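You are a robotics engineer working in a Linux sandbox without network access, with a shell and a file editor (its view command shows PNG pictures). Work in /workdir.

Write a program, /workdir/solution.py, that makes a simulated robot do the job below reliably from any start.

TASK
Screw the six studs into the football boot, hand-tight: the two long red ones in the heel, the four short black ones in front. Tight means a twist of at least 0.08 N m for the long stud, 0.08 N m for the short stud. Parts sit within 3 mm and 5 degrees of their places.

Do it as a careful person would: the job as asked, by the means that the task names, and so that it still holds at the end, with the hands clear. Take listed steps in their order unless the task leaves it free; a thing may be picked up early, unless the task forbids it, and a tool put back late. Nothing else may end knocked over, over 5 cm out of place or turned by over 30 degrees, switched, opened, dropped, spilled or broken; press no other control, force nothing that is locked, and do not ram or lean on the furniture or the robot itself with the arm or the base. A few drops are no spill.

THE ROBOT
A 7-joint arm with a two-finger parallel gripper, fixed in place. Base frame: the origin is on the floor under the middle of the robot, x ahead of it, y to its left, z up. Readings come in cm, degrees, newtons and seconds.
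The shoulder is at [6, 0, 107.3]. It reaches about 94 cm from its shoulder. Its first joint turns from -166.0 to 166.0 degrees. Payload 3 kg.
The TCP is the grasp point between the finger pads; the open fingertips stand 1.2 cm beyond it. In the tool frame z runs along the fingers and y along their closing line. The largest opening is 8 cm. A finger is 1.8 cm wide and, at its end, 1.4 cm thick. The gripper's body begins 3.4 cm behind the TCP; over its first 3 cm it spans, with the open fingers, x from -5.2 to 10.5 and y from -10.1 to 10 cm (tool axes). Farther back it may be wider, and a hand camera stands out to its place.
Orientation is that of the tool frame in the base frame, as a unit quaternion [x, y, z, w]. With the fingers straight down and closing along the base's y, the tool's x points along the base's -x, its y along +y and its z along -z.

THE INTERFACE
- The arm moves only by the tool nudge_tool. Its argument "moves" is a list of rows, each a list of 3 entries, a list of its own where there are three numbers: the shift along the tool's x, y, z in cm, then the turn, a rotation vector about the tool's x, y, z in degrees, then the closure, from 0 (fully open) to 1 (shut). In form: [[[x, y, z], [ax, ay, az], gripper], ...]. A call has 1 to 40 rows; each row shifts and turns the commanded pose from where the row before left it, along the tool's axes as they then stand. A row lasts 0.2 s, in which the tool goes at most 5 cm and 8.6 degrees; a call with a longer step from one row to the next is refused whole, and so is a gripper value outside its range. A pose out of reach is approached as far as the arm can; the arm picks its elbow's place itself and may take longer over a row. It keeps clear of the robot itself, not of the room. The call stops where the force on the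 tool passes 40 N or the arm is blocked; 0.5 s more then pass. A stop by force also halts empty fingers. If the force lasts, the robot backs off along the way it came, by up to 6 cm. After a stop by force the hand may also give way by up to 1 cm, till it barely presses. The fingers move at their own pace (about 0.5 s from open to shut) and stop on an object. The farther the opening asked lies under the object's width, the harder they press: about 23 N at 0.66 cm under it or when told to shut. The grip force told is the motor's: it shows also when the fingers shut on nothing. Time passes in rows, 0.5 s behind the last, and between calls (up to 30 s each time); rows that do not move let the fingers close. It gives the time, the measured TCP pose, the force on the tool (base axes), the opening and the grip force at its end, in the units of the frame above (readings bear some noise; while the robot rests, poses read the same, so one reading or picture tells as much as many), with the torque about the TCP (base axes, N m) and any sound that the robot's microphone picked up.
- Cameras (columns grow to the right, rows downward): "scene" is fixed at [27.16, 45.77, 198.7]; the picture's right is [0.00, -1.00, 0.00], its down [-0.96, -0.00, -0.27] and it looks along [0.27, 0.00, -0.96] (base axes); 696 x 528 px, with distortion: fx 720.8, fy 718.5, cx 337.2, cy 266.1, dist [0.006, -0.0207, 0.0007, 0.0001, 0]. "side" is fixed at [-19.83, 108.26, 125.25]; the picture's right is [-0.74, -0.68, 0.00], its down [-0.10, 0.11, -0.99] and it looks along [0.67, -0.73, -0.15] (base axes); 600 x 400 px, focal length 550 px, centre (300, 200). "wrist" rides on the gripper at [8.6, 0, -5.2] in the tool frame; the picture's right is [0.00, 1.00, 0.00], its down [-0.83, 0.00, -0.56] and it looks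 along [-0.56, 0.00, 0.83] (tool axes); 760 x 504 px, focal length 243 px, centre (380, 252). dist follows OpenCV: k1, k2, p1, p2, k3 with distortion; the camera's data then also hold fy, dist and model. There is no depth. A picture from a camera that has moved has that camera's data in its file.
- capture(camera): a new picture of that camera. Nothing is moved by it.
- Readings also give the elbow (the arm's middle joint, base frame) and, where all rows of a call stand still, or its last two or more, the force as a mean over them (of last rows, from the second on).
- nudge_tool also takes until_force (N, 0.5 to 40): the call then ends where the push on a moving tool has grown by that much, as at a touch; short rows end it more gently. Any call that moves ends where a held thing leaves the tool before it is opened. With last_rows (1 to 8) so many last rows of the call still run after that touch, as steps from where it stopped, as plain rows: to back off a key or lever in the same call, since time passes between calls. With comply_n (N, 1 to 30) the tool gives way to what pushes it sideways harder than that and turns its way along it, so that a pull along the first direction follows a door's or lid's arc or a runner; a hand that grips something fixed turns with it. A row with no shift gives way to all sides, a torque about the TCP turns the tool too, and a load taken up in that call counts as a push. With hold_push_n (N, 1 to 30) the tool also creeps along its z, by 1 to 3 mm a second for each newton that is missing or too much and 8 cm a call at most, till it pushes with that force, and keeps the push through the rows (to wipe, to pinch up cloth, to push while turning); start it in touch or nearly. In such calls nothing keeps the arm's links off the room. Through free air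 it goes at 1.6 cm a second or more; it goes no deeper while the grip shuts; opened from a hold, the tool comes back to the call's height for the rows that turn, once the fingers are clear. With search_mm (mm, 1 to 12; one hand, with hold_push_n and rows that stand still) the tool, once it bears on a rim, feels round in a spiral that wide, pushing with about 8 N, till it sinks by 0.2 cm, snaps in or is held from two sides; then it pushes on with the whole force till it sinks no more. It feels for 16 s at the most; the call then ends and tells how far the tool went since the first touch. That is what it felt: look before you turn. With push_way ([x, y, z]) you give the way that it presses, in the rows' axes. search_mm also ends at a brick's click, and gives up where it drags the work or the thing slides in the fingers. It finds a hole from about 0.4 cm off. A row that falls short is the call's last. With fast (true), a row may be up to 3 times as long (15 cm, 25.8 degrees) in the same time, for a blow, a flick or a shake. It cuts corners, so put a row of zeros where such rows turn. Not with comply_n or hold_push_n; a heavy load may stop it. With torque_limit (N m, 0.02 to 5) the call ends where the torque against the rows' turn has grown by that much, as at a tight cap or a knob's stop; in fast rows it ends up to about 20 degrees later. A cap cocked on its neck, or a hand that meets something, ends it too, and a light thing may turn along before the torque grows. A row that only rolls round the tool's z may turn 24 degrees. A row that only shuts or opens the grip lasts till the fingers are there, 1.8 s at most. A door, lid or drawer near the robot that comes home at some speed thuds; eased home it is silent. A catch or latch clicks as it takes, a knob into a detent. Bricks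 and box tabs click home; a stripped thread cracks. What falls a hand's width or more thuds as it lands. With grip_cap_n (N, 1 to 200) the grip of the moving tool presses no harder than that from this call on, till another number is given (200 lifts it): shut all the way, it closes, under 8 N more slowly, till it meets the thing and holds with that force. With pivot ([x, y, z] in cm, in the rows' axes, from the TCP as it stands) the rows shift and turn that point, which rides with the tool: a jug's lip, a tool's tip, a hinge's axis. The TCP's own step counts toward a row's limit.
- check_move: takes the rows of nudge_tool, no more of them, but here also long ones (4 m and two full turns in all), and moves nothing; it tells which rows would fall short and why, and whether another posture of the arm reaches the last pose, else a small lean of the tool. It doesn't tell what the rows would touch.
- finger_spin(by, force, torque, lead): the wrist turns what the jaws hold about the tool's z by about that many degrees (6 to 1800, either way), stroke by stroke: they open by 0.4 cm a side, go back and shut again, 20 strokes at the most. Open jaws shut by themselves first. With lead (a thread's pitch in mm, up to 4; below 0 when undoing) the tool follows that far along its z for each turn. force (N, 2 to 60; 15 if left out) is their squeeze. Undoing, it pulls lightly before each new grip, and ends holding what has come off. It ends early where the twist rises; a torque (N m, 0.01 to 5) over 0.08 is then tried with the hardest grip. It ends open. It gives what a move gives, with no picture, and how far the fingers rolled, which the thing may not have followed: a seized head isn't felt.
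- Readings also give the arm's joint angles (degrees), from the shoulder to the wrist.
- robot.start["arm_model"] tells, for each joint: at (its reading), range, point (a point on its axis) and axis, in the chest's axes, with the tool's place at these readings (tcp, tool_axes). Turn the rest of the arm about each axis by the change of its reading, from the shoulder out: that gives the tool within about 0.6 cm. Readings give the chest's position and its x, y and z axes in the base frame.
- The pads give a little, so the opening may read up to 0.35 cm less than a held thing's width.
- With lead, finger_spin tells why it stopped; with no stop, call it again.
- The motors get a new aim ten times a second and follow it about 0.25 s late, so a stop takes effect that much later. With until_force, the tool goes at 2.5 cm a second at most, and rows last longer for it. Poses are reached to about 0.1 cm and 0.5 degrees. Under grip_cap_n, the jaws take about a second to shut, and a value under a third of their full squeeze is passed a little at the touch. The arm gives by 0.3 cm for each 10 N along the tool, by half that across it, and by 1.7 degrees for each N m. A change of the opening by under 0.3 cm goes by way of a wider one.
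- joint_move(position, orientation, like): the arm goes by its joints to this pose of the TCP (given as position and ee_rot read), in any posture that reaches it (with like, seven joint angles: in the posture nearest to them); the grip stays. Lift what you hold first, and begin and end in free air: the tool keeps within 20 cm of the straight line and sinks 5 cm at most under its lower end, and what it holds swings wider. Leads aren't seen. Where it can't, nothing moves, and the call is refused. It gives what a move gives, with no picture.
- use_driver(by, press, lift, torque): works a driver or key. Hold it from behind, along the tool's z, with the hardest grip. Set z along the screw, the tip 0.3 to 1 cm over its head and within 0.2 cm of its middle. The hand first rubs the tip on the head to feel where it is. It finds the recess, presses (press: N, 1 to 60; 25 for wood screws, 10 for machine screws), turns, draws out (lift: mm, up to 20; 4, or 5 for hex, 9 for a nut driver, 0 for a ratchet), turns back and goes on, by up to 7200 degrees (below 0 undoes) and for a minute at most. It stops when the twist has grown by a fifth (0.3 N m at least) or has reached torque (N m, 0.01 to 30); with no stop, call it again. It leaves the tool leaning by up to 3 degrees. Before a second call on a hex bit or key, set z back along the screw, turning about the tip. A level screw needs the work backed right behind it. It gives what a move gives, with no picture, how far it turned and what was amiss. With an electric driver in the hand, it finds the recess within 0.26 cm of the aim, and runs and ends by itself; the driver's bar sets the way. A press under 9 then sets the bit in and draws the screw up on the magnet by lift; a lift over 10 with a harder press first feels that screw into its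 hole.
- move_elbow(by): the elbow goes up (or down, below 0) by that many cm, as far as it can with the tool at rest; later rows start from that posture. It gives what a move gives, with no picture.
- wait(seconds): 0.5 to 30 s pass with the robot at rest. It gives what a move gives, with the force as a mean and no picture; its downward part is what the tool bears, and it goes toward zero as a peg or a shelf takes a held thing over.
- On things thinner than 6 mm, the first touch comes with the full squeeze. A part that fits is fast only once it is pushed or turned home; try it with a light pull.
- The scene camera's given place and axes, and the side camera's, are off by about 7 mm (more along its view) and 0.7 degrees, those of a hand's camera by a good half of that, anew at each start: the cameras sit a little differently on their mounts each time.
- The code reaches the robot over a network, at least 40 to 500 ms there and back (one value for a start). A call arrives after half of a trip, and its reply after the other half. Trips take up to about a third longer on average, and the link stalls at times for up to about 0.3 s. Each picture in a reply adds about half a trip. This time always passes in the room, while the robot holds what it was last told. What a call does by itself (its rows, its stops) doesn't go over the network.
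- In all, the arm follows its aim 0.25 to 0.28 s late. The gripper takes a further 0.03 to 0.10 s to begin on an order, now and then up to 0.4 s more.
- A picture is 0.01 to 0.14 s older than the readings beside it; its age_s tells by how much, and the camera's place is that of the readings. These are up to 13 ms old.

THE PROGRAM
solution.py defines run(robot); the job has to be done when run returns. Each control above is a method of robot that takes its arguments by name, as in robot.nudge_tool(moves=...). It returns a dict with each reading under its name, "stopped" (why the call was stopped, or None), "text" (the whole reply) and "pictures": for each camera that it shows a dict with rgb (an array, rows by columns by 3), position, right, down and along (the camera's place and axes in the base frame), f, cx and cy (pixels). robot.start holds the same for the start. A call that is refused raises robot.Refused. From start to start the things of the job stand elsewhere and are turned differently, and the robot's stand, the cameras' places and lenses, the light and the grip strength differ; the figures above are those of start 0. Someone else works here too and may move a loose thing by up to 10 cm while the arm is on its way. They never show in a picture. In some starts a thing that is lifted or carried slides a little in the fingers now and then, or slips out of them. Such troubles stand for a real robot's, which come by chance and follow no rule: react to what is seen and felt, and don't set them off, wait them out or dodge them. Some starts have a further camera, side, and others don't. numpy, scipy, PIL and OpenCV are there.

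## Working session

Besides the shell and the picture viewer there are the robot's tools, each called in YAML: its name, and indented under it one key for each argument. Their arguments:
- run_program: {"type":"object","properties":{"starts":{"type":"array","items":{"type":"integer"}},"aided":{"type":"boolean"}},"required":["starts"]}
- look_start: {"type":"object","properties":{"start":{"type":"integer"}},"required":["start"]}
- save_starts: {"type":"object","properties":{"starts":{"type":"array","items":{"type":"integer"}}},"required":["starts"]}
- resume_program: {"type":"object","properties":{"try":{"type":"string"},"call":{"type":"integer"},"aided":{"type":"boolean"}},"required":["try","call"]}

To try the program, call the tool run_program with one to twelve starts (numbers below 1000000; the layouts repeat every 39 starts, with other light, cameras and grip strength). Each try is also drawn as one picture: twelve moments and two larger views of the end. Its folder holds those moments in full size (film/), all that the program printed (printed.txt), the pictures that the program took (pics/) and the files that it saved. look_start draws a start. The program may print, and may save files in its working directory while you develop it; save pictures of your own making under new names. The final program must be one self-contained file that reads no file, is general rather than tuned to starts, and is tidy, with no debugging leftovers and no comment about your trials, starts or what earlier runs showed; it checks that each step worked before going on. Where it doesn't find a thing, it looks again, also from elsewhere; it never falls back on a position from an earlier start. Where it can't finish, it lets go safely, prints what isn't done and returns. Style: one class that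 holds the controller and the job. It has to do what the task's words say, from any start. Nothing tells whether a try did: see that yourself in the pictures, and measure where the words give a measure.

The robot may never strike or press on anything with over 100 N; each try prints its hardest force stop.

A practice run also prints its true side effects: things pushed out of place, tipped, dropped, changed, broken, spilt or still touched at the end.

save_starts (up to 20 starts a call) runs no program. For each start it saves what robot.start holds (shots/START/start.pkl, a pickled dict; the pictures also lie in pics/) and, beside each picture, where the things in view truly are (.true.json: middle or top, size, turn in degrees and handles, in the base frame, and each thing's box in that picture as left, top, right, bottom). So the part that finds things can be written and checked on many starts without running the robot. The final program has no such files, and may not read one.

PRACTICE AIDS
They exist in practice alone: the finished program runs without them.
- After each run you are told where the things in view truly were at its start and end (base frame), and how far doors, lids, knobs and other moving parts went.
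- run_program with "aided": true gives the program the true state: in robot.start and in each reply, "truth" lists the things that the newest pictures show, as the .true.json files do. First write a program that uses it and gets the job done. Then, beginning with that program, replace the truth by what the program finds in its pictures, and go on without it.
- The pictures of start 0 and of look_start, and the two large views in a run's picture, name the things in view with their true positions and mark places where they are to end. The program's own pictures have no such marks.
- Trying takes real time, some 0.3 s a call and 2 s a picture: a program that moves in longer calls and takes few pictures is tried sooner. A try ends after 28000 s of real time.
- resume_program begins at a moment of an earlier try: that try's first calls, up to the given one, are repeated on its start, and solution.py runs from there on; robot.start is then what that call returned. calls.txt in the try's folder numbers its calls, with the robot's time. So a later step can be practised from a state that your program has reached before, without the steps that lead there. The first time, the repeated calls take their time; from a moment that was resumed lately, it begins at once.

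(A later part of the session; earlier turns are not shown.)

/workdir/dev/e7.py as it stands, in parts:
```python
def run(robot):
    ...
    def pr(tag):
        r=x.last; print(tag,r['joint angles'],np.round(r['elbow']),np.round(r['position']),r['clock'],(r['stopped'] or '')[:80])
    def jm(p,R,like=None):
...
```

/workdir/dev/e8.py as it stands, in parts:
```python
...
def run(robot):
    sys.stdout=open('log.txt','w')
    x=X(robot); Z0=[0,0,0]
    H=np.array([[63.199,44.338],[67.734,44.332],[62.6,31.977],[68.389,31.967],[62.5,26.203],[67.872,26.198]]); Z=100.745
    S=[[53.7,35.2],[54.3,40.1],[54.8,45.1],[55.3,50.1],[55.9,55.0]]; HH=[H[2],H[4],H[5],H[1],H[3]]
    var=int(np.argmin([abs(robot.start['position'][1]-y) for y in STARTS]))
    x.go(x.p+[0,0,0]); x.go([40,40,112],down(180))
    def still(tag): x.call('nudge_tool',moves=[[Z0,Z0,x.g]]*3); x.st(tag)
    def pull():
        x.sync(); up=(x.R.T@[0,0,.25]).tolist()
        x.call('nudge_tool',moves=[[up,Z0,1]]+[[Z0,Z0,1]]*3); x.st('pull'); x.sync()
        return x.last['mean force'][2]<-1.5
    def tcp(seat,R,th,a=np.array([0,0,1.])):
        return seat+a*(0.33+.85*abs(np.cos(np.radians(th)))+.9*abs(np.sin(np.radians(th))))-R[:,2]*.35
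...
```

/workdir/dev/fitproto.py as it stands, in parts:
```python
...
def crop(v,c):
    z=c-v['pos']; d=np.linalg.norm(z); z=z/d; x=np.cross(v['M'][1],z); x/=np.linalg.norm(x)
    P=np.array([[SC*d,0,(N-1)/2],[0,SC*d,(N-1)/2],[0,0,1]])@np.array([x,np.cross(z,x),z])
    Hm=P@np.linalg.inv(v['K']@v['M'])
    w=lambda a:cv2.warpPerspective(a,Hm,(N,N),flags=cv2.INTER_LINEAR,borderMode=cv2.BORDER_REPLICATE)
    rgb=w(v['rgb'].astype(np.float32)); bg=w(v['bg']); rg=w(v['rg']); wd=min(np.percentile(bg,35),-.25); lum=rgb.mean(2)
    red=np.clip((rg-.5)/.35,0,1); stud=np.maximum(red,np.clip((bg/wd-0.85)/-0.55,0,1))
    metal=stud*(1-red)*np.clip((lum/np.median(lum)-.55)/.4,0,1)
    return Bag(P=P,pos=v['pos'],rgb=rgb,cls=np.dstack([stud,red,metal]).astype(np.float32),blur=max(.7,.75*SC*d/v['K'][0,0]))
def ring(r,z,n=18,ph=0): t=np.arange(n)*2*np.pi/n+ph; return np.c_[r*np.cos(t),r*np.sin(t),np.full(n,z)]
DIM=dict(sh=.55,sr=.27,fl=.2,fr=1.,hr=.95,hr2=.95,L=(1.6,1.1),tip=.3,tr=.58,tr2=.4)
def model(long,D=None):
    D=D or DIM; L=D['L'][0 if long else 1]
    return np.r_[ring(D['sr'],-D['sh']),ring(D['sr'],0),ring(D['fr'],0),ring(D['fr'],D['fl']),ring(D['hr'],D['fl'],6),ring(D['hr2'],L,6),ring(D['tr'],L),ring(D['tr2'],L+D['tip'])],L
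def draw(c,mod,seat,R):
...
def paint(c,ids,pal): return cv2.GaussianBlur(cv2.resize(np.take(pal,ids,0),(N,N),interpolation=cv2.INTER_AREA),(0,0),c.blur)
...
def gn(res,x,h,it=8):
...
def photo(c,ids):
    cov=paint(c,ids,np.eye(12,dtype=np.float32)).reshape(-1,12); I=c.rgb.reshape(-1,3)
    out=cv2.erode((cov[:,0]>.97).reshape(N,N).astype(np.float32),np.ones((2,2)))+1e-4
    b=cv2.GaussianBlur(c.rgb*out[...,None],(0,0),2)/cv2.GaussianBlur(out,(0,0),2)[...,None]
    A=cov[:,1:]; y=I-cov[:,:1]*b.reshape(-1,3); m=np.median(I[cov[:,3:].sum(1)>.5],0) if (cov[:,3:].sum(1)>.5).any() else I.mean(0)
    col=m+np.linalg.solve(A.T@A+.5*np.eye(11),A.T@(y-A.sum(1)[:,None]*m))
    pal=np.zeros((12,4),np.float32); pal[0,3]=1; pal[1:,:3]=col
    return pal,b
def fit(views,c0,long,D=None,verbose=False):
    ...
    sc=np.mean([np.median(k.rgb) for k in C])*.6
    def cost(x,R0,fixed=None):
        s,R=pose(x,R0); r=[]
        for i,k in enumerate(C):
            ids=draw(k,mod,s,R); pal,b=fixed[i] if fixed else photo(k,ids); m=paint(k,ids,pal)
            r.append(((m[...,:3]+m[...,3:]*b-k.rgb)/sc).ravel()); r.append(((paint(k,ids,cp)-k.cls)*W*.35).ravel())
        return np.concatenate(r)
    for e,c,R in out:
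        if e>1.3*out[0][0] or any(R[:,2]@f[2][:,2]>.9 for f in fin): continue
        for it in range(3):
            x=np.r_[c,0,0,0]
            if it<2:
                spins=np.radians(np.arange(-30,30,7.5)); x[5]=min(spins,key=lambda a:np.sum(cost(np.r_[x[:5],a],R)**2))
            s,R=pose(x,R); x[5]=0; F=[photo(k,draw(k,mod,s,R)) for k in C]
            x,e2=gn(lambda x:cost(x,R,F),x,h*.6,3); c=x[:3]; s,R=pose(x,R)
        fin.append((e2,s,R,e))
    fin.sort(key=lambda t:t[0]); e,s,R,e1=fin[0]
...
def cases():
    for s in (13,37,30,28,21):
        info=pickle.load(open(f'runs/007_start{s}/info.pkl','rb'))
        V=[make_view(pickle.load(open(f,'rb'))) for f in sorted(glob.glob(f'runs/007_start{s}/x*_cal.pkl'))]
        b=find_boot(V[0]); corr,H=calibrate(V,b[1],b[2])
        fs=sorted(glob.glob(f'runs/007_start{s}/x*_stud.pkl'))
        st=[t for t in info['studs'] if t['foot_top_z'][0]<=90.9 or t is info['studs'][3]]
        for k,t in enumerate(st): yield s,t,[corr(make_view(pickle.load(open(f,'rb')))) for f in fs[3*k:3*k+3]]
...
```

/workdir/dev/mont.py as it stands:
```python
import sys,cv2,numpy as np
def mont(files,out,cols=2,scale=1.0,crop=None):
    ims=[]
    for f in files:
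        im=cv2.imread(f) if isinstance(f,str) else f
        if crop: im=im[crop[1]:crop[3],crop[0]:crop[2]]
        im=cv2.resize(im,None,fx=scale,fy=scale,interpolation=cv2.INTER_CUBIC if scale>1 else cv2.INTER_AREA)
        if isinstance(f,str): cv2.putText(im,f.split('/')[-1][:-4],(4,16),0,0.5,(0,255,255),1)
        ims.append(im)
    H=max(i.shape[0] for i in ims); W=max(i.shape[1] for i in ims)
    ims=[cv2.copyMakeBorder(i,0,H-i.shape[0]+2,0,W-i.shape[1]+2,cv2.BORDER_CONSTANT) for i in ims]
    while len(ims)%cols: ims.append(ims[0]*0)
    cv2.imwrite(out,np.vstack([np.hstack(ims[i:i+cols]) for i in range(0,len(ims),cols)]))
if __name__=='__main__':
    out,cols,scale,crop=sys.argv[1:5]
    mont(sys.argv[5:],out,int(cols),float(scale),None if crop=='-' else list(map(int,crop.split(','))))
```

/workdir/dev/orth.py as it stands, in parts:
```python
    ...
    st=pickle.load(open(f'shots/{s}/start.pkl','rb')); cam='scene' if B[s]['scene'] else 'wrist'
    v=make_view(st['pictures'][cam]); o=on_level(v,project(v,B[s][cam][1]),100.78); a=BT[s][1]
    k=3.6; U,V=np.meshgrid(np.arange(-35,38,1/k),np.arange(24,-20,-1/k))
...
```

View /workdir/tmp/a.png

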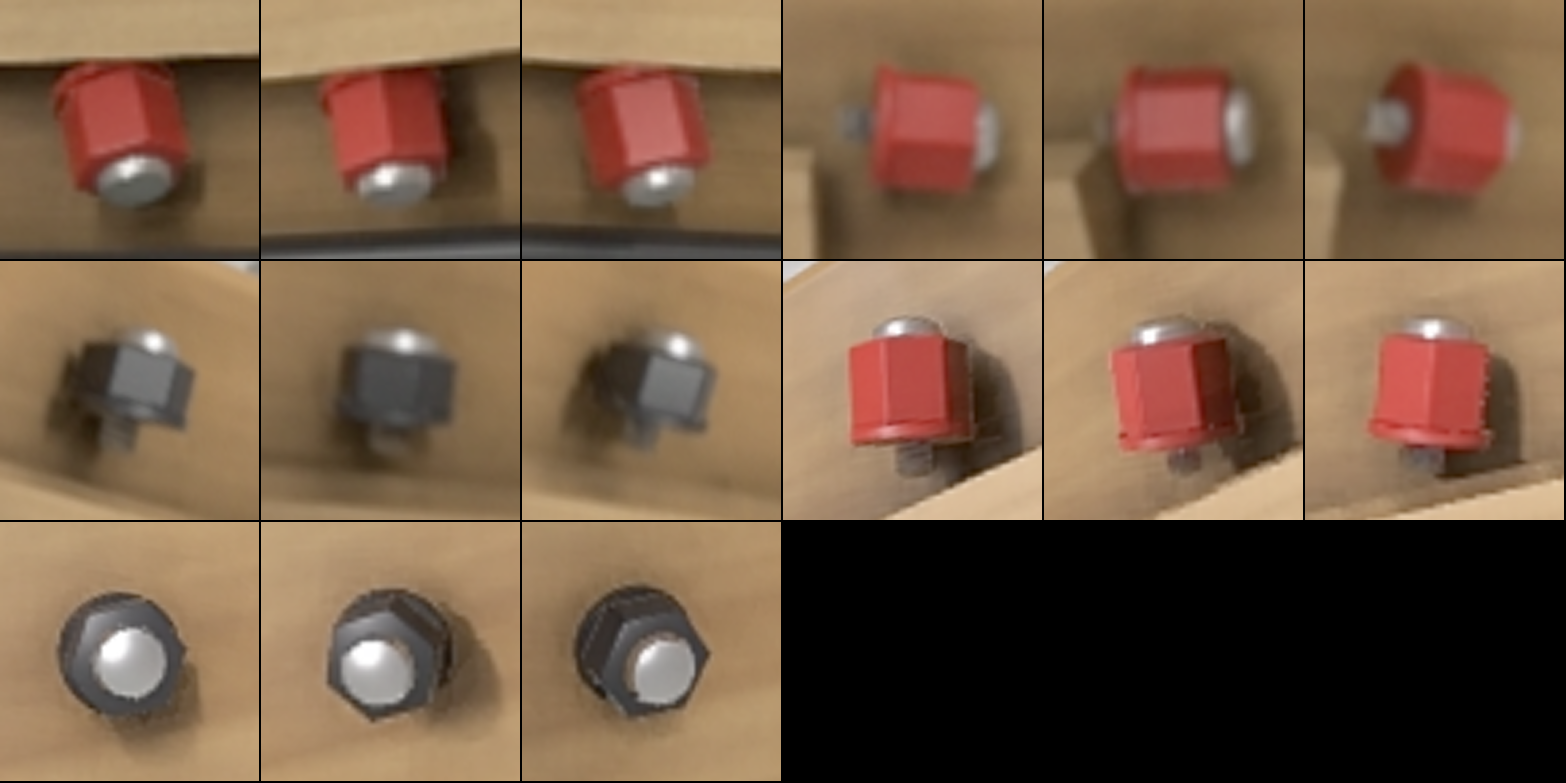

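```bash
cd /workdir; python3 - <<'E'
import re
s=open('dev/fitproto.py').read()
s=s.replace("    return Bag(P=P,","    rgb=rgb*np.minimum(1,1.05*np.median(lum)/(lum+1e-3))[...,None]\n    return Bag(P=P,")
s=s.replace("DIM=dict(sh=.55,sr=.27,fl=.2,fr=1.,hr=.95,hr2=.95,L=(1.6,1.1),tip=.3,tr=.58,tr2=.4)","DIM=dict(sh=.55,sr=.27,fl=.2,fr=.98,hr=.92,hr2=.92,L0=1.55,L1=1.05,tip=.35,tr=.56,tr2=.4,tm=.2,tr1=.55)")
s=s.replace("L=D['L'][0 if long else 1]","L=D['L0' if long else 'L1']").replace("ring(D['tr2'],L+D['tip'])]","ring(D['tr1'],L+D['tm']),ring(D['tr2'],L+D['tip'])]")
s=s.replace("r.append(((m[...,:3]+m[...,3:]*b-k.rgb)/sc).ravel());","d=(m[...,:3]+m[...,3:]*b-k.rgb)/sc; r.append((d/np.sqrt(1+(d/.5)**2)).ravel());")
s=s.replace("if e>1.3*out[0][0] or","if e>1.6*out[0][0] or")
open('dev/fitproto.py','w').write(s)
E
python3 dev/fitproto.py | grep -v rms
cat > dev/dims.py <<'E'
import sys; sys.path.insert(0,'dev')
import fitproto as F
from fitproto import *
data=[]
for s,t,views in cases():
    if t['tilt']==48 or (s==28 and t['name'][0]=='l'): continue
    long=t['name'][0]=='l'; seat,R,*_=fit(views,np.array(t['centre']),long)
    if abs(np.degrees(np.arccos(R[2,2]))-t['tilt'])>12: continue
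    data.append([long,[crop(v,seat+.7*R[:,2]) for v in views],seat,R,t])
def cost(C,mod,s,R,fx=None):
    r=[]
    for i,k in enumerate(C):
        ids=draw(k,mod,s,R); pal,b=fx[i] if fx else photo(k,ids); m=paint(k,ids,pal); d=(m[...,:3]+m[...,3:]*b-k.rgb)/(np.median(k.rgb)*.6); r.append((d/np.sqrt(1+(d/.5)**2)).ravel())
    return np.concatenate(r)
keys=list(DIM); D=dict(DIM)
for it in range(6):
    Fx=[]
    for d in data:
        long,C,s,R,t=d; mod=model(long,D); fx=[photo(k,draw(k,mod,s,R)) for k in C]
        f=(lambda x:R@Rot.from_rotvec(x[3:]).as_matrix()) if t['tilt'] else (lambda x:Rot.from_rotvec([0,0,np.arctan2(R[1,0],R[0,0])+x[5]]).as_matrix())
        x,e=gn(lambda x:cost(C,mod,s+x[:3],f(x),fx),np.zeros(6),np.array([.04]*3+[.05]*3),4); d[2]=s+x[:3]; d[3]=f(x); Fx.append([photo(k,draw(k,mod,d[2],d[3])) for k in C])
    x,e=gn(lambda x:np.concatenate([cost(d[1],model(d[0],dict(zip(keys,x))),d[2],d[3],fx) for d,fx in zip(data,Fx)]),np.array([D[k] for k in keys]),np.full(len(keys),.03),3)
    D=dict(zip(keys,x.round(3))); print(round(e),{k:float(v) for k,v in D.items()})
for long,C,s,R,t in data: print(t['name'][0],t['tilt'],np.degrees(np.arccos(R[2,2])).round(),(s+R[:,2]*((2.45 if long else 1.95)/2-.55)-t['centre']).round(2),s[2].round(2))
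E
python3 dev/dims.py | grep -v rms
```

```text
13 l 48 39.0 | d [ 0.13 -0.05 -0.15] tilt 52.7 dyaw 27.0 roll 26.0 [388, 556, 822, 864] [465.9, 586.9] 0.8
13 s 0 81.0 | d [ 0.06  0.04 -0.1 ] tilt 3.6 dyaw -28.0 roll 12.0 [150, 160, 176, 211] [177.5, 302.6, 303.5, 320.6] 1.3
13 s 0 2.0 | d [ 0.1   0.11 -0.21] tilt 70.3 dyaw 12.9 roll 33.0 [198, 218, 218, 220] [525.2, 531.3, 562.2, 635.8] 1.2
37 l 96 -131.0 | d [-0.03  0.04 -0.06] tilt 91.5 dyaw 13.9 roll 0.0 [125, 226, 520, 537] [172.7] 0.5
37 l 0 -179.0 | d [-0.05 -0.01  0.01] tilt 2.9 dyaw 28.1 roll 37.0 [207, 609, 1035, 1050] [131.9] 0.5
37 s 0 165.0 | d [-0.04  0.12 -0.17] tilt 4.1 dyaw -28.5 roll 18.0 [157, 181, 189, 207] [151.4, 230.4, 276.0, 279.9] 1.3
37 s 0 -45.0 | d [-0.1   0.13 -0.06] tilt 3.8 dyaw 28.6 roll 23.0 [200, 212, 228, 247] [384.9, 417.4, 454.9, 509.2] 1.3
37 s 100 -27.0 | d [-0.1   0.09 -0.15] tilt 99.4 dyaw -10.3 roll 56.0 [201, 260, 270, 301] [195.4, 245.0, 283.1, 322.7] 1.3
30 l 0 -28.0 | d [ 0.15  0.09 -0.12] tilt 1.3 dyaw -28.9 roll 35.0 [99, 508, 977, 1000] [149.9] 0.5
30 s 153 142.0 | d [ 0.07  0.19 -0.04] tilt 151.5 dyaw -11.1 roll 53.0 [118, 129, 143, 144] [112.5, 140.8, 160.2, 172.9] 1.3
30 s 0 -89.0 | d [ 0.09  0.13 -0.08] tilt 1.5 dyaw 29.8 roll 3.0 [142, 165, 177, 191] [346.6, 511.3, 512.1, 601.8] 1.3
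28 l 0 -89.0 | d [ 0.03  0.12 -0.06] tilt 1.4 dyaw 29.5 roll 44.0 [1026, 1310, 1452, 1553] [243.6, 377.8, 447.6, 456.8] 1.3
28 s 0 -82.0 | d [ 0.01  0.12 -0.05] tilt 3.3 dyaw -29.7 roll 27.0 [98, 156, 156, 187] [140.2, 286.2] 1.0
28 s 0 -85.0 | d [-0.06  0.11 -0.04] tilt 2.5 dyaw 26.1 roll 16.0 [178, 184, 187, 209] [366.8, 512.6, 518.1, 541.2] 1.3
21 l 96 169.0 | d [ 0.09  0.07 -0.11] tilt 95.6 dyaw 15.3 roll 0.0 [175, 275, 479, 545] [318.5, 361.7] 0.7
21 s 0 90.0 | d [ 0.09  0.09 -0.16] tilt 3.1 dyaw -29.9 roll 3.0 [78, 113, 140, 160] [219.3, 425.2] 0.7
21 s 0 -3.0 | d [ 0.05  0.11 -0.01] tilt 6.7 dyaw -27.3 roll 10.0 [169, 199, 205, 218] [448.4, 506.0, 520.2, 553.6] 1.3
2982 {'sh': 0.505, 'sr': 0.281, 'fl': 0.182, 'fr': 0.976, 'hr': 0.913, 'hr2': 0.911, 'L0': 1.532, 'L1': 1.011, 'tip': 0.348, 'tr': 0.53, 'tr2': 0.349, 'tm': 0.278, 'tr1': 0.53}
2872 {'sh': 0.498, 'sr': 0.282, 'fl': 0.176, 'fr': 0.974, 'hr': 0.912, 'hr2': 0.911, 'L0': 1.528, 'L1': 0.999, 'tip': 0.346, 'tr': 0.522, 'tr2': 0.345, 'tm': 0.279, 'tr1': 0.531}
2839 {'sh': 0.497, 'sr': 0.282, 'fl': 0.171, 'fr': 0.972, 'hr': 0.912, 'hr2': 0.912, 'L0': 1.524, 'L1': 0.992, 'tip': 0.346, 'tr': 0.517, 'tr2': 0.344, 'tm': 0.277, 'tr1': 0.533}
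2820 {'sh': 0.497, 'sr': 0.282, 'fl': 0.171, 'fr': 0.972, 'hr': 0.912, 'hr2': 0.912, 'L0': 1.524, 'L1': 0.992, 'tip': 0.346, 'tr': 0.517, 'tr2': 0.344, 'tm': 0.277, 'tr1': 0.533}
2818 {'sh': 0.497, 'sr': 0.282, 'fl': 0.171, 'fr': 0.972, 'hr': 0.912, 'hr2': 0.912, 'L0': 1.524, 'L1': 0.992, 'tip': 0.346, 'tr': 0.517, 'tr2': 0.344, 'tm': 0.277, 'tr1': 0.533}
2818 {'sh': 0.497, 'sr': 0.282, 'fl': 0.171, 'fr': 0.972, 'hr': 0.912, 'hr2': 0.912, 'L0': 1.524, 'L1': 0.992, 'tip': 0.346, 'tr': 0.517, 'tr2': 0.344, 'tm': 0.277, 'tr1': 0.533}
s 0 nan [ 0.07  0.02 -0.08] 90.5
l 96 91.0 [-0.03  0.04 -0.06] 90.86
l 0 0.0 [-0.06 -0.04  0.01] 90.53
s 0 0.0 [-0.05  0.1  -0.12] 90.45
s 0 0.0 [-0.07  0.06  0.  ] 91.58
s 100 100.0 [-0.11  0.07 -0.15] 90.82
l 0 0.0 [ 0.14  0.08 -0.12] 90.41
s 153 148.0 [ 0.13  0.18 -0.09] 91.27
s 0 0.0 [ 0.08  0.13 -0.08] 91.5
s 0 0.0 [-0.01  0.12 -0.03] 90.55
s 0 0.0 [-0.08  0.11 -0.03] 91.55
l 96 96.0 [ 0.1   0.06 -0.13] 90.84
s 0 0.0 [ 0.1   0.08 -0.13] 90.45
s 0 0.0 [ 0.05  0.09 -0.03] 91.54/workdir/dev/dims.py:24: RuntimeWarning: invalid value encountered in arccos
  for long,C,s,R,t in data: print(t['name'][0],t['tilt'],np.degrees(np.arccos(R[2,2])).round(),(s+R[:,2]*((2.45 if long else 1.95)/2-.55)-t['centre']).round(2),s[2].round(2))
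```

```bash
cd /workdir; cat > src/main.py <<'E'
"""Screws six studs hand-tight into the sole of a football boot.

Lengths are in cm, angles in degrees and places in the robot's base frame. A pose is a
place and a 3 x 3 matrix of axes. The hand's attitude is given by yaw (the heading of its
camera side) and tilt (about the closing line; above 0 the camera side is raised).
"""
import itertools
from types import SimpleNamespace as Record

import cv2
import numpy as np
from scipy.optimize import least_squares
from scipy.spatial.transform import Rotation

UP = np.array([0.0, 0.0, 1.0])
STILL = [0.0, 0.0, 0.0]


def unit(v):
    return v / np.maximum(np.linalg.norm(v, axis=-1, keepdims=True), 1e-9)


def heading(angle):
    a = np.radians(angle)
    return np.stack([np.cos(a), np.sin(a), np.zeros_like(a)], -1)


def bearing(v):
    return np.degrees(np.arctan2(v[..., 1], v[..., 0]))


def wrap(angle, period=360):
    return (angle + period / 2) % period - period / 2


def ramp(x, zero, one):
    return np.clip((x - zero) / (one - zero), 0, 1)


def rotation(vector):
    return Rotation.from_rotvec(vector, degrees=True).as_matrix()


def turn_between(a, b):
    """The rotation vector from axes a to axes b, in a's own frame."""
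    return Rotation.from_matrix(np.swapaxes(a, -1, -2) @ b).as_rotvec(degrees=True)


def attitude(yaw, tilt):
    angles = np.stack(np.broadcast_arrays(yaw, 180.0, tilt), -1)
    return Rotation.from_euler("ZXY", angles, degrees=True).as_matrix()


def combinations(*values):
    return [a.ravel().astype(float) for a in np.meshgrid(*values, indexing="ij")]


def circle(radius, z, count=18):
    return radius * heading(np.arange(count) * 360 / count) + z * UP


class StudFitter:
    """Finds the boot and the studs, sets fallen studs up, and screws each one in."""

    # The boot, from the middle of its heel sockets: x toward the toe, y away from the robot.
    SOCKETS = np.array([[0, -2.27], [0, 2.27], [12.36, -2.85], [12.36, 2.94],
                        [18.14, -2.94], [18.14, 2.43]])
    SOCKET_NAMES = ["near heel", "far heel", "near middle", "far middle", "near toe", "far toe"]
    SOLE_HEIGHT = 10.78
    BOOT_PARTS = [(4.0, 0.0, 8.3, 4.25, 4.0, SOLE_HEIGHT),     # x, y, half length, half width,
                  (15.5, -0.1, 7.6, 4.95, 4.4, SOLE_HEIGHT),   # corner radius, height
                  (9.45, -0.1, 13.9, 5.35, 0.1, 1.0)]
    RACK = (14.5, 1.8, 1.6)         # half length, half width, height
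    CARD_SLOPE, CARD_HEIGHT = 0.5, 27.0

    # A stud, from the underside of its flange (the seat): z toward the tip.
    SHANK, FLANGE, FLANGE_RADIUS, CAP = 0.5, 0.18, 0.975, 0.35
    BODY_TOP = {True: 1.53, False: 1.02}    # long, short
    PITCH = 0.1
    PROPPED_TILT = 37.0             # a stud also rests on its shank and its flange's rim

    PAD_MIDDLE, PAD_HALF = 0.35, (0.9, 0.85)
    PAD_OVER_SEAT = 0.38            # pads on the hexagon stay this far from the seat
    GRIP_FORCE = 20.0
    TIGHT_TORQUE = 0.15
    APPROACH = 3.5

    MAP_CORNER, MAP_SIZE, MAP_SCALE = (-32.0, -24.0), (360, 240), 5.0
    CROP, CROP_SCALE, SUBPIXELS = 52, 12.0, 3

    def __init__(self, robot):
        self.robot = robot
        self.reading = robot.start
        self.width = min(robot.start["opening"], 8.0)
        model, chest = robot.start["arm_model"], np.array(robot.start["chest axes"])
        base = np.array(robot.start["chest position"])
        self.arm = Record(at=np.array(model["at"]), range=np.array(model["range"]),
                          points=base + np.array(model["point"]) @ chest,
                          axes=unit(np.array(model["axis"]) @ chest),
                          place=self.place, turn=self.turn)
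        self.mount = np.zeros(6)    # correction of the hand camera's place and axes
        self.origin = self.yaw = self.sockets = None
        self.card = self.rack = self.free_counter = None
        self.studs = []             # loose studs
        self.held = None
        self.done = set()

    # ------------------------------------------------------------------ readings and moves

    @property
    def place(self):
        return np.array(self.reading["position"], float)

    @property
    def turn(self):
        return Rotation.from_quat(self.reading["ee_rot"]).as_matrix()

    @property
    def closure(self):
        return 1 - self.width / 8

    def nudge(self, rows, **options):
        """Runs rows of (shift, turn); tells whether a guard in the options ended them."""
        moves = [[np.asarray(shift, float).tolist(), np.asarray(turn, float).tolist(), self.closure]
                 for shift, turn in rows]
        for i in range(0, len(moves), 40):
            self.reading = self.robot.nudge_tool(moves=moves[i:i + 40],
                                                 grip_cap_n=self.GRIP_FORCE, **options)
            if self.held and self.reading["opening"] < 0.9:
                self.held = None
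                raise RuntimeError("the stud slipped out of the fingers")
            if self.reading["stopped"]:
                if options and "asked" in self.reading["stopped"]:
                    return True
                raise RuntimeError(self.reading["stopped"])
        return False

    def follow(self, places, turns, **options):
        places, turns = np.vstack([self.place, places]), np.concatenate([[self.turn], turns])
        shifts = np.einsum("nij,ni->nj", turns[:-1], np.diff(places, axis=0))
        return self.nudge(zip(shifts, turn_between(turns[:-1], turns[1:])), **options)

    def glide(self, place, turn=None, step=2.0, **options):
        """Goes in a straight line."""
        twist = np.zeros(3) if turn is None else turn_between(self.turn, turn)
        count = int(max(np.linalg.norm(place - self.place) / step, np.linalg.norm(twist) / 8)) + 1
        part = np.arange(1, count + 1)[:, None] / count
        return self.follow(self.place + part * (place - self.place),
                           self.turn @ rotation(part * twist), **options)

    def settle(self, place, turn, within=0.08):
        for _ in range(3):
            if (np.linalg.norm(place - self.place) < within
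                    and np.linalg.norm(turn_between(self.turn, turn)) < 0.7):
                break
            self.glide(place, turn)

    def set_fingers(self, width):
        self.width = width
        if width:
            self.held = None
        self.nudge([(STILL, STILL)])
        return self.reading["opening"]

    def travel(self, place, turn):
        """Goes to a pose in free air, by the lowest way that clears everything."""
        ends, turns = np.array([self.place, place]), np.array([self.turn] * 2 + [turn] * 2)
        best = None
        for height in (-20, -4, 4, 7, 11, 16):
            raised = np.c_[ends[:, :2], np.maximum(ends[:, 2], self.origin[2] + height)]
            knots = self.postures(np.vstack([ends[0], raised, ends[1]]), turns)[0]
            joints = np.vstack([np.linspace(a, b, 50) for a, b in zip(knots, knots[1:])])
            points, _, places, axes = self.chain(joints)
            room = np.minimum(self.hand_room(places, axes, self.reading["opening"]).min(0),
                              self.arm_room(points))
            shortfall = max(0, min(1.2, room[0], room[-1]) - 0.15 - room.min())
            if best is None or shortfall < best[0] - 0.05:
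                best = shortfall, room.min(), places, axes
            if not shortfall:
                break
        shortfall, room, places, axes = best
        if shortfall and room < -0.5:
            raise RuntimeError("there is no clear way to the next pose")
        places += np.linspace(ends[0] - places[0], ends[1] - places[-1], len(places))
        effort = np.maximum(np.linalg.norm(np.diff(places, axis=0), axis=1) / 3.8,
                            np.linalg.norm(turn_between(axes[:-1], axes[1:]), axis=1) / 7.5)
        effort = np.r_[0, np.cumsum(effort + 1e-6)]
        marks = np.linspace(0, effort[-1], int(effort[-1]) + 2)[1:]
        index = np.interp(marks, effort, np.arange(len(effort)))
        before = np.minimum(index.astype(int), len(effort) - 2)
        part = (index - before)[:, None]
        self.follow(places[before] + part * (places[before + 1] - places[before]),
                    axes[before] @ rotation(part * turn_between(axes[before], axes[before + 1])))
        if np.linalg.norm(place - self.place) > 1.5:
            raise RuntimeError("the arm fell short of its aim")

    # ------------------------------------------------------------------ reach and clearance

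    def chain(self, joints):
        """Joint points, joint axes and tool poses for rows of joint angles."""
        turn, shift = np.tile(np.eye(3), (len(joints), 1, 1)), np.zeros((len(joints), 3))
        points, axes = [], []
        for j in range(7):
            points.append(turn @ self.arm.points[j] + shift)
            axes.append(turn @ self.arm.axes[j])
            step = rotation(axes[j] * (joints[:, j:j + 1] - self.arm.at[j]))
            turn, shift = step @ turn, points[j] + np.einsum("nij,nj->ni", step, shift - points[j])
        return (np.stack(points, 1), np.stack(axes, 1),
                turn @ self.arm.place + shift, turn @ self.arm.turn)

    def postures(self, places, turns):
        """Elbow-up joint angles for poses, and whether they reach them well within limits."""
        joints = np.tile([0.0, 25, 0, 85, 0, 70, 0], (len(places), 1))
        joints[:, 0] = bearing(places - self.arm.points[0])
        joints[:, 6] = joints[:, 0] + 90 - bearing(turns[:, :, 1])
        low, high = self.arm.range[:6, 0] + 12, self.arm.range[:6, 1] - 12
        low[2:], high[2] = (0, 44, low[4], 18), 0
        for _ in range(20):
            points, axes, place, turn = self.chain(joints)
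            miss = np.hstack([places - place, 15 * np.cross(turn, turns, axis=1).sum(2)])
            effect = np.concatenate([np.cross(axes, place[:, None] - points), 30 * axes], 2)
            effect[:, 2] = 0
            normal = effect @ effect.transpose(0, 2, 1) + 2 * np.eye(7)
            joints += np.clip(np.degrees(np.linalg.solve(normal, effect @ miss[..., None])[..., 0]),
                              -20, 20)
            joints[:, :6] = np.clip(joints[:, :6], low, high)
        middle = self.arm.range[6].mean()
        joints[:, 6] = middle + wrap(joints[:, 6] - middle)
        in_range = abs(joints[:, 6] - middle) < self.arm.range[6, 1] - middle - 14
        return joints, in_range & (np.linalg.norm(miss, axis=1) < 0.1)

    def on_boot(self, x, y, z=0.0):
        x, y, z = (np.asarray(v, float)[..., None] for v in (x, y, z))
        return self.origin + x * heading(self.yaw) + y * heading(self.yaw + 90) + z * UP

    @property
    def counter(self):
        return self.origin[2] - self.SOLE_HEIGHT

    def boot_solids(self):
        return [(self.on_boot(x, y, height - self.SOLE_HEIGHT), self.yaw, length, width, radius)
                for x, y, length, width, radius, height in self.BOOT_PARTS]

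    def solids(self, without=None):
        """Upright rounded blocks: middle of the top, yaw, half length, half width, radius."""
        solids = self.boot_solids() + ([self.rack] if self.rack else [])
        solids += [(stud.middle + 1.1 * UP, 0, 1.15, 1.15, 1.15)
                   for stud in self.studs if stud is not without]
        return solids + [(self.sockets[k] + (self.BODY_TOP[k < 2] + self.CAP) * UP, 0, 1, 1, 1)
                         for k in self.done]

    def gap(self, points, without=None):
        """The distance of points from the counter, the leaflet and all solids."""
        x, y, z = np.moveaxis(points, -1, 0).astype(np.float32)
        height = z - self.counter
        (ex, ey, _), (nx, ny, _) = self.card
        face = ((ex - x) * nx + (ey - y) * ny + self.CARD_SLOPE * height) / np.hypot(1, self.CARD_SLOPE)
        gap = np.minimum(height, np.maximum(face, height - self.CARD_HEIGHT))
        for top, yaw, length, width, radius in self.solids(without):
            (cx, cy, cz), (c, s, _) = top.tolist(), heading(float(yaw)).tolist()
            along = np.maximum(abs((x - cx) * c + (y - cy) * s) - (length - radius), 0)
            across = np.maximum(abs((y - cy) * c - (x - cx) * s) - (width - radius), 0)
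            side, over = np.sqrt(along ** 2 + across ** 2) - radius, z - cz
            gap = np.minimum(gap, np.sqrt(np.maximum(side, 0) ** 2 + np.maximum(over, 0) ** 2)
                             + np.minimum(np.maximum(side, over), 0))
        return gap

    def hand_room(self, places, turns, opening, without=None):
        """The clearance of the fingers with their load, and of the rest of the hand."""
        def block(xs, ys, zs, radius):
            x, y, z = combinations(xs, ys, zs)
            return np.c_[x, y, z, np.full(len(x), radius)]

        inner, both, edges = opening / 2, np.array([[-1], [1]]), (-0.9, 0, 0.9)
        fingers = [block(edges, both * (inner + np.array([0, 0.7, 1.4])), (1.2, 0.4), 0.1),
                   block(edges, both * (inner + np.array([0.2, 1.5])), [-0.5], 0.2),
                   block((-1, 1), both * (inner + np.array([0.6, 2.1])), (-1.5, -2.6), 0.3)]
        if self.held:
            fingers.append([np.r_[self.held.middle, 1.0]])
        rest = [block((-2.2, 0, 2.2), np.linspace(-10.1, 10.1, 13), [-3.4], 0.5),
                block((-2.2, 2.2), np.linspace(-10.1, 10.1, 9), (-7, -10.5), 0.5),
                block((-5.2, -3.7), (-1.8, 0, 1.8), (-4.4, -6.2, -8), 0.5),
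                block([0], (0, -4.6), (-13, -16), 5.0), block([0], [0], (-19, -23), 5.4)]
        rest += [block([x], (-1.4, 0, 1.4), [z], 0.7)
                 for x, z in ((9.3, -4.8), (10.6, -6.6), (8.7, -8), (7.1, -6.1), (5, -8.5))]
        return np.array([(self.gap(places[:, None] + balls[:, :3] @ turns.transpose(0, 2, 1), without)
                          - balls[:, 3]).min(1) for balls in map(np.vstack, (fingers, rest))])

    def arm_room(self, points):
        part = np.linspace(0, 1, 5)[:, None]
        return self.gap((1 - part) * points[:, 3:4] + part * points[:, 4:5]).min(1) - 7.5

    def rate(self, places, turns, opening, without=None, approach=None):
        """Costs of poses for tight room, a stretched arm and a long way; infinite if impossible."""
        fingers, rest = self.hand_room(places, turns, opening, without)
        cost = np.where((fingers > 0) & (rest > 0),
                        0.7 * ramp(fingers, 0.25, 0) + 1.5 * ramp(rest, 1.5, 0), np.inf)
        for part in (0,) if approach is None else (0, 1):
            ok = np.flatnonzero(np.isfinite(cost))
            if not len(ok):
                break
            there = (places + part * approach if part else places)[ok]
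            joints, reached = self.postures(there, turns[ok])
            reached &= self.arm_room(self.chain(joints)[0]) > 0
            if part:
                for step in (there, (there + places[ok]) / 2):
                    reached &= self.hand_room(step, turns[ok], opening, without).min(0) > 0
            way = abs(joints - self.reading["joint angles"])[:, 3:].max(1)
            cost[ok] += np.where(reached, 0.4 * ramp(joints[:, 3], 65, 44)
                                 + 0.5 * ramp(joints[:, 5], 40, 18) + way / 600, np.inf)
        return cost

    # ------------------------------------------------------------------ pictures

    def make_view(self, picture):
        """A picture without distortion, with soft maps of its colours."""
        lens = np.array([[picture["f"], 0, picture["cx"] - 0.5],
                         [0, picture.get("fy", picture["f"]), picture["cy"] - 0.5], [0, 0, 1]])
        rgb = np.ascontiguousarray(picture["rgb"])
        if picture.get("dist") is not None:
            rgb = cv2.undistort(rgb, lens, np.asarray(picture["dist"], float))
        rgb = rgb.astype(np.float32)
        logs = np.log(cv2.GaussianBlur(rgb, (0, 0), 0.6) + 6)
        view = Record(rgb=rgb, lens=lens, redness=logs[..., 0] - logs[..., 1],
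                      blueness=logs[..., 2] - logs[..., 1],
                      told_eye=np.array(picture["position"], float),
                      told_axes=np.array([picture["right"], picture["down"], picture["along"]], float),
                      place=self.place, turn=self.turn, opening=self.reading["opening"])
        return self.aim_view(view, np.zeros(6))

    @staticmethod
    def aim_view(view, mount):
        view.eye = view.told_eye + mount[:3] @ view.told_axes
        view.axes = rotation(mount[3:]).T @ view.told_axes
        view.matrix = view.lens @ view.axes
        return view

    def look(self):
        picture = self.robot.capture(camera="wrist")["pictures"]["wrist"]
        return self.aim_view(self.make_view(picture), self.mount)

    @staticmethod
    def project(view, points):
        pixels = (points - view.eye) @ view.matrix.T
        return pixels[..., :2] / np.maximum(pixels[..., 2:], 1e-2)

    @staticmethod
    def on_level(view, pixels, z):
        rays = np.c_[pixels, np.ones(len(pixels))] @ np.linalg.inv(view.matrix).T
        return view.eye + rays * (z - view.eye[2]) / np.minimum(rays[:, 2:], -1e-3)

    def blank_out(self, mask, view, points):
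        pixels = np.clip(self.project(view, points), -5000, 5000)
        cv2.fillConvexPoly(mask, cv2.convexHull(np.rint(pixels).astype(np.int32)), 0)

    def past_hand(self, view):
        """The pixels of a hand camera's view that the hand does not cover."""
        mask = np.ones(view.redness.shape, np.float32)
        inner = view.opening / 2 - 0.06
        for side in (-1, 1):
            pad = np.c_[tuple(combinations((-1, 1), (inner, inner + 1.6), (-0.6, 1.3)))]
            root = np.c_[tuple(combinations((-1.2, 1.2), (inner, inner + 2.9), [-3.4]))]
            self.blank_out(mask, view, view.place + (np.vstack([pad, root]) * (1, side, 1)) @ view.turn.T)
        mask[int(self.project(view, view.place + view.turn @ (2.4, 0, -3.0))[1]):] = 0
        return mask

    def view_pose(self, target, yaw, tilt, distance):
        """The possible pose nearest to the wished one from which the camera sees target."""
        dyaw, dtilt, scale, side = combinations(np.arange(-60, 61, 15), np.arange(-30, 31, 10),
                                                (0.8, 1, 1.25), (0, 0.3))
        turns = attitude(yaw + dyaw, tilt + dtilt)
        sight = unit(np.c_[-0.56 + side, 0 * side, 0.83 + 0 * side]) * distance * scale[:, None]
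        places = target - np.einsum("nij,nj->ni", turns, sight + (8.6, 0, -5.2))
        cost = (self.rate(places, turns, self.width) + abs(dyaw) / 25 + abs(dtilt) / 12
                + 4 * abs(scale - 1) + 2 * side)
        if not np.isfinite(cost.min()):
            raise RuntimeError("there is no pose to look from")
        return places[cost.argmin()], turns[cost.argmin()]

    def look_at(self, x, y, z, yaw, tilt, distance):
        """Looks at a place on the boot's map; yaw 0 is from the robot's side."""
        self.travel(*self.view_pose(self.on_boot(x, y, z), self.yaw - 90 + yaw, tilt, distance))
        return self.look()

    # ------------------------------------------------------------------ the boot

    def rings(self, view, z):
        """Middles and radii of the round gaps in green areas, taken to lie at height z."""
        green = ((view.redness < -0.18) & (view.blueness < -0.1)).astype(np.uint8)
        contours, tree = cv2.findContours(green, cv2.RETR_CCOMP, cv2.CHAIN_APPROX_NONE)
        found = []
        for contour, links in zip(contours, tree[0] if contours else []):
            area = cv2.contourArea(contour)
            if links[3] >= 0 and 15 < area < 4000 and area > 0.8 * cv2.contourArea(cv2.convexHull(contour)):
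                edge = self.on_level(view, contour[:, 0], z)[:, :2]
                m = cv2.moments((100 * (edge - edge[0])).astype(np.float32))
                if m["m00"]:
                    found.append([*(edge[0] + np.array([m["m10"], m["m01"]]) / m["m00"] / 100),
                                  np.sqrt(m["m00"] / np.pi) / 100])
        return np.reshape(found, (-1, 3))

    def match_boot(self, view):
        """Finds the pattern of sockets; its size in the picture tells the sole's height."""
        rings = self.rings(view, view.eye[2] - 1)
        spots, pattern = (rings[:, :2] - view.eye[:2]) @ (1, 1j), self.SOCKETS @ (1, 1j)
        best = 0
        for (i, j), (a, b) in itertools.product(itertools.permutations(range(len(spots)), 2),
                                                ((0, 5), (1, 4), (0, 3), (1, 2))):
            scale = (spots[j] - spots[i]) / (pattern[b] - pattern[a])
            if not all(0.6 * abs(scale) < rings[k, 2] < 1.1 * abs(scale) for k in (i, j)):
                continue
            miss = abs((spots[i] + scale * (pattern - pattern[a]))[:, None] - spots) / abs(scale)
            hit = miss.min(1) < 0.4
            if hit.sum() < 5:
                continue
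            terms, seen = np.c_[pattern[hit], np.ones(hit.sum())], spots[miss.argmin(1)[hit]]
            scale, shift = np.linalg.lstsq(terms, seen, rcond=None)[0]
            score = hit.sum() - abs(terms @ (scale, shift) - seen).mean() / abs(scale)
            if score > best:
                best = score
                self.origin = view.eye + np.array([shift.real, shift.imag, -1]) / abs(scale)
                self.yaw = np.angle(scale, deg=True)
                self.sockets = self.on_boot(*self.SOCKETS.T)
                self.card = self.on_boot(0, 5.5), heading(self.yaw + 90)
        return best > 0

    def swing_to(self, place, turn):
        """A move by the joints into the elbow-up posture."""
        like = self.postures(place[None], turn[None])[0][0]
        self.reading = self.robot.joint_move(position=place.tolist(), like=like.tolist(),
                                             orientation=Rotation.from_matrix(turn).as_quat().tolist())

    def find_boot(self):
        pictures = self.robot.start["pictures"]
        if any(self.match_boot(self.make_view(pictures[name])) for name in ("scene", "wrist")):
            return
        shoulder, height = self.arm.points[0], self.place[2]
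        toward = bearing(np.array(pictures["scene"]["along"]))
        for azimuth in np.clip(toward + np.array([-50, 0, 50, 25, -25]), -100, 100):
            try:
                self.swing_to(shoulder + 42 * heading(azimuth) + (height - shoulder[2]) * UP,
                              attitude(azimuth + 180, 0))
            except self.robot.Refused:
                continue
            for name in ("scene", "wrist"):
                if self.match_boot(self.make_view(self.robot.capture(camera=name)["pictures"][name])):
                    return
        raise RuntimeError("the boot was not found")

    def calibrate(self, views):
        """Fits the hand camera's mount and the sockets' places to the rings in all views."""
        seen = []
        for view in views:
            clear = self.past_hand(view)
            for x, y, radius in self.rings(view, self.origin[2]):
                ring = np.array([x, y, self.origin[2]])
                miss = np.linalg.norm(self.sockets - ring, axis=1)
                rim = np.rint(self.project(view, ring + circle(1.0, 0))).astype(int)
                rim = np.clip(rim, 0, np.array(clear.shape[::-1]) - 1)
                if miss.min() < 2 and 0.6 < radius < 1 and clear[rim[:, 1], rim[:, 0]].all():
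                    seen.append((view, miss.argmin(), self.project(view, ring)))
        if np.bincount([k for _, k, _ in seen], minlength=6).min() < 3:
            return False

        def misses(x):
            for view in views:
                self.aim_view(view, x[:6])
            sockets = np.c_[x[7:].reshape(6, 2), np.full(6, x[6])]
            pixels = [self.project(view, sockets[k]) - pixel for view, k, pixel in seen]
            return np.r_[np.ravel(pixels) / 0.2, x[:6] / 0.6]

        x = least_squares(misses, np.r_[self.mount, self.origin[2], self.sockets[:, :2].ravel()],
                          x_scale="jac", loss="soft_l1", f_scale=2).x
        error = np.median(abs(misses(x)))
        self.mount, self.sockets = x[:6], np.c_[x[7:].reshape(6, 2), np.full(6, x[6])]
        self.origin = self.sockets[:2].mean(0)
        self.yaw = bearing(self.sockets[2:4].mean(0) - self.origin)
        return error < 2

    def measure_boot(self):
        """Looks at the boot from many sides; returns the views."""
        try:
            place, turn = self.view_pose(self.on_boot(9, -3), self.yaw - 90, 0, 26)
            self.swing_to(place, turn)
        except self.robot.Refused:
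            self.travel(place, turn)
        views = [self.look()]
        self.match_boot(views[0])
        for wishes in ([(6, 0, 0, -90, 10, 20), (6, 0, 0, -45, -20, 19), (9, 0, 0, 0, 22, 17),
                        (12, 0, 0, 45, -20, 19), (12, 0, 0, 90, 10, 20)],
                       [(9, 0, 0, 60, 15, 25), (9, 0, 0, 0, -20, 22), (9, 0, 0, -60, 15, 25)]):
            views += [self.look_at(*wish) for wish in wishes]
            if self.calibrate(views):
                return views
        raise RuntimeError("the sockets could not be measured")

    # ------------------------------------------------------------------ the counter

    def map_point(self, column, row, height=0.0):
        return self.on_boot(self.MAP_CORNER[0] + column / self.MAP_SCALE,
                            self.MAP_CORNER[1] + row / self.MAP_SCALE, height - self.SOLE_HEIGHT)

    def colour_layers(self, view):
        """Red, grey, dark grey, wood, and the wood's brightness against its surroundings."""
        light = view.rgb.mean(2) + 6
        red = ramp(view.redness, 0.5, 0.8)
        grey = ramp(view.blueness, -0.27, -0.13) * (1 - red) * ramp(view.redness, -0.3, -0.15)
        wood = (1 - grey) * (1 - red) * ramp(view.redness, 0, 0.12)
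        usual = cv2.blur(wood * light + 0.1, (91, 91)) / cv2.blur(wood + 1e-3, (91, 91))
        contrast = wood * np.clip(np.log(light / usual), -0.25, 0.25)
        return np.dstack([red, grey, grey * ramp(light / usual, 0.95, 0.65), wood, contrast,
                          np.ones_like(red)]).astype(np.float32)

    def survey(self, views):
        """Maps the leaflet, the rack, the free counter and the loose studs."""
        open_views, low_views = [], []
        for view in views:
            layers, mask = self.colour_layers(view), self.past_hand(view)
            open_views.append(layers * mask[..., None])
            for top, yaw, length, width, radius in self.boot_solids():
                x, y = combinations((radius - length, length - radius), (radius - width, width - radius))
                rim = (top + x[:, None] * heading(yaw) + y[:, None] * heading(yaw + 90))[:, None]
                rim = (rim + circle(radius + 0.15, 0)).reshape(-1, 3)
                self.blank_out(mask, view, np.vstack([rim, rim - (top[2] - self.counter) * UP]))
            low_views.append(layers * mask[..., None])

        def top_view(height):
            corner, total = self.map_point(0, 0, height), 0
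            steps = self.map_point(1, 0, height) - corner, self.map_point(0, 1, height) - corner
            for view, layers in zip(views, open_views if height > self.SOLE_HEIGHT else low_views):
                total = total + cv2.warpPerspective(
                    layers, view.matrix @ np.column_stack([*steps, corner - view.eye]), self.MAP_SIZE,
                    flags=cv2.INTER_LINEAR | cv2.WARP_INVERSE_MAP)
            return total

        ground = top_view(0)
        wood = ground[..., 3] > 0.6 * ground[..., 5] + 0.1
        self.find_card(~wood & (ground[..., 5] > 0.5))
        self.find_rack(top_view(self.RACK[2]))
        self.free_counter = cv2.distanceTransform(np.pad(wood, 1).astype(np.uint8),
                                                  cv2.DIST_L2, 3)[1:-1, 1:-1] / self.MAP_SCALE
        self.find_studs({height: top_view(height) for height in (0.9, 1.4, 1.9, 2.4, self.SOLE_HEIGHT + 1)})

    def find_card(self, covered):
        """The leaflet's foot is where the wood ends behind the free counter beside the heel."""
        scale, (x0, y0) = self.MAP_SCALE, self.MAP_CORNER
        run = int(3 * scale)
        solid = cv2.erode(covered.astype(np.uint8), np.ones((run, 1)), anchor=(0, 0))
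        solid[:int((-3 - y0) * scale)], solid[-1] = 0, 1
        columns = np.arange(int((-21 - x0) * scale), int((-6 - x0) * scale))
        rows = solid[:, columns].argmax(0)
        half = len(columns) // 2
        slope = np.clip(np.median(rows[-half:] - rows[:half]) / (len(columns) - half), -0.4, 0.4)
        foot = self.map_point(0, np.percentile(rows - slope * columns, 30))
        self.card = foot, heading(self.yaw + 90 + np.degrees(np.arctan(slope)))

    def find_rack(self, layers):
        """The rack is a bar of wood that is lighter than the wood around it."""
        contrast = layers[..., 4] / np.maximum(layers[..., 5], 1)
        length, width, height = self.RACK
        reach = int((length + 2) * self.MAP_SCALE)
        rows, columns = np.mgrid[-reach:reach + 1, -reach:reach + 1] / self.MAP_SCALE
        best = -np.inf
        for angle in np.arange(-40, 40.1, 1.0):
            c, s, _ = heading(angle)
            outside = np.maximum(abs(columns * c + rows * s) - length, abs(rows * c - columns * s) - width)
            edges = ((abs(outside) < 0.8) * -np.sign(outside)).astype(np.float32)
            score = cv2.filter2D(contrast, -1, edges, borderType=cv2.BORDER_CONSTANT)
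            _, peak, _, (column, row) = cv2.minMaxLoc(score)
            if peak > best:
                best = peak
                self.rack = self.map_point(column, row, height), self.yaw + angle, length + 0.1, width + 0.05, 0.1

    def find_studs(self, levels):
        """A stud is a spot of its colour that all views put at the same place."""
        distance = np.hypot(*np.mgrid[-10:11, -10:11]) / self.MAP_SCALE
        spots = []
        for height, layers in levels.items():
            core, whole, around = (cv2.filter2D(layers, -1, (inside / inside.sum()).astype(np.float32))
                                   for inside in (distance < 0.7, distance < 1.0,
                                                  (distance > 1.4) & (distance < 2.0)))
            enough = ramp(core[..., 5], 0.6, 1.6)
            core, whole, around = (a / np.maximum(a[..., 5:], 0.2) for a in (core, whole, around))
            scores = {True: (whole[..., 0] * 1.3 - around[..., 0]) * enough,
                      False: (core[..., 1] - 0.8 * around[..., 1] - whole[..., 0])
                      * ramp(whole[..., 2], 0.05, 0.25) * enough}
            for long, score in scores.items():
                peaks = (score > 0.3) & (score >= cv2.dilate(score, np.ones((9, 9))))
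                spots += [Record(middle=self.map_point(column, row, height), long=long,
                                 score=score[row, column]) for row, column in zip(*np.nonzero(peaks))]
        self.studs, found = [], []
        for spot in sorted(spots, key=lambda spot: -spot.score):
            below = spot.middle - 1.5 * UP
            on_sole = spot.middle[2] > self.origin[2]
            if (self.gap(spot.middle) > 0.2 and (not on_sole or self.gap(below) < 0)
                    and all(np.linalg.norm((spot.middle - other.middle)[:2]) > 1.6 for other in found)):
                found.append(spot)
        self.studs = found

    def look_around(self, thorough=False):
        """Views of the counter before and beside the boot; thorough ones also from elsewhere."""
        wishes = [(27, -6, -10, 20, 12, 27), (9, -9, -10, 0, 15, 27), (-11, -5, -10, -20, 12, 27)]
        if thorough:
            wishes += [(-8, 4, -10, -80, 10, 28), (9, 5, -10, 0, 35, 36), (27, 4, -10, 80, 10, 28)]
        views = []
        for wish in wishes:
            try:
                views.append(self.look_at(*wish))
            except RuntimeError as trouble:
                print("A view is left out:", trouble)
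        return views

    # ------------------------------------------------------------------ the pose of a stud

    def stud_points(self, long):
        top = self.BODY_TOP[long]
        return np.vstack([circle(0.28, -self.SHANK), circle(0.28, 0),
                          circle(self.FLANGE_RADIUS, 0), circle(self.FLANGE_RADIUS, self.FLANGE),
                          circle(0.915, self.FLANGE, 6), circle(0.915, top, 6),
                          circle(0.53, top), circle(0.53, top + 0.27), circle(0.35, top + self.CAP)])

    def stud_middle(self, long):
        return UP * (self.BODY_TOP[long] + 0.15) / 2

    def close_up(self, view, middle):
        """The view as a camera turned toward middle would have it, at a fixed scale."""
        size, along = self.CROP, unit(middle - view.eye)
        right = unit(np.cross(view.axes[1], along))
        focal = self.CROP_SCALE * np.linalg.norm(middle - view.eye)
        matrix = (np.array([[focal, 0, (size - 1) / 2], [0, focal, (size - 1) / 2], [0, 0, 1]])
                  @ np.array([right, np.cross(along, right), along]))
        warp = matrix @ np.linalg.inv(view.matrix)
        zoom = focal / view.lens[0, 0]
        layers = np.dstack([view.rgb, view.redness, view.blueness, self.past_hand(view)])
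        if zoom < 0.8:
            layers = cv2.GaussianBlur(layers, (0, 0), 0.4 / zoom)
        layers = cv2.warpPerspective(layers, warp, (size, size))
        rgb, redness, blueness = layers[..., :3], layers[..., 3], layers[..., 4]
        clear = (layers[..., 5:] > 0.9).astype(np.float32)
        radius = np.hypot(*(np.mgrid[:size, :size] - (size - 1) / 2)) / self.CROP_SCALE
        rim = clear[..., 0] * (radius > 1.65)
        if rim.sum() < 50:
            raise RuntimeError("the stud is out of sight")
        light = rgb.mean(2) + 1
        usual = np.percentile(light[rim > 0], 60)
        red = ramp(redness, 0.5, 0.85)
        tint = min(np.percentile(blueness[rim > 0], 35), -0.25)
        stud = np.maximum(red, ramp(blueness / tint, 0.85, 0.3))
        metal = stud * (1 - red) * ramp(light / usual, 0.55, 0.95)
        kinds = np.dstack([stud, red, 0.5 * metal]).astype(np.float32)
        rgb = rgb * np.minimum(1, 1.05 * usual / light)[..., None] / (0.6 * usual)
        return Record(eye=view.eye, matrix=matrix, rgb=rgb.astype(np.float32), kinds=kinds, clear=clear,
                      radius=radius, clutter=self.fill_in(kinds, rim, 4), blur=max(0.7, 0.75 * zoom))

    @staticmethod
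    def fill_in(image, known, sigma):
        known = known.astype(np.float32) + 1e-5
        return (cv2.GaussianBlur(image * known[..., None], (0, 0), sigma)
                / cv2.GaussianBlur(known, (0, 0), sigma)[..., None])

    def draw_stud(self, crop, stud, middle, turn):
        """Labels: 0 nothing, 1 shank, 2 cap, 3 and 4 flange, 5 the hexagon's top, 6 to 11 its sides."""
        seat = middle - turn @ self.stud_middle(stud.long)
        eye, top = (crop.eye - seat) @ turn, self.BODY_TOP[stud.long]
        pixels = self.project(crop, stud.points @ turn.T + seat)
        pixels = np.rint(((pixels + 0.5) * self.SUBPIXELS - 0.5) * 16).astype(np.int32)
        sides = np.flatnonzero(heading(np.arange(30.0, 360, 60)) @ eye > 0.8)
        parts = [[(pixels[:36], 1)],
                 [(pixels[36:72], 3), (pixels[54:72] if eye[2] > 0.1 else pixels[36:54], 4)],
                 [(pixels[[72 + k, 72 + (k + 1) % 6, 78 + k, 78 + (k + 1) % 6]], 6 + int(k)) for k in sides]
                 + [(pixels[78:84], 5)] * bool(eye[2] > top),
                 [(pixels[84:], 2)]]
        nearest = np.searchsorted([0, self.FLANGE, top], eye[2])
        labels = np.zeros((self.CROP * self.SUBPIXELS,) * 2, np.uint8)
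        for i in sorted(range(4), key=lambda i: -abs(i - nearest)):
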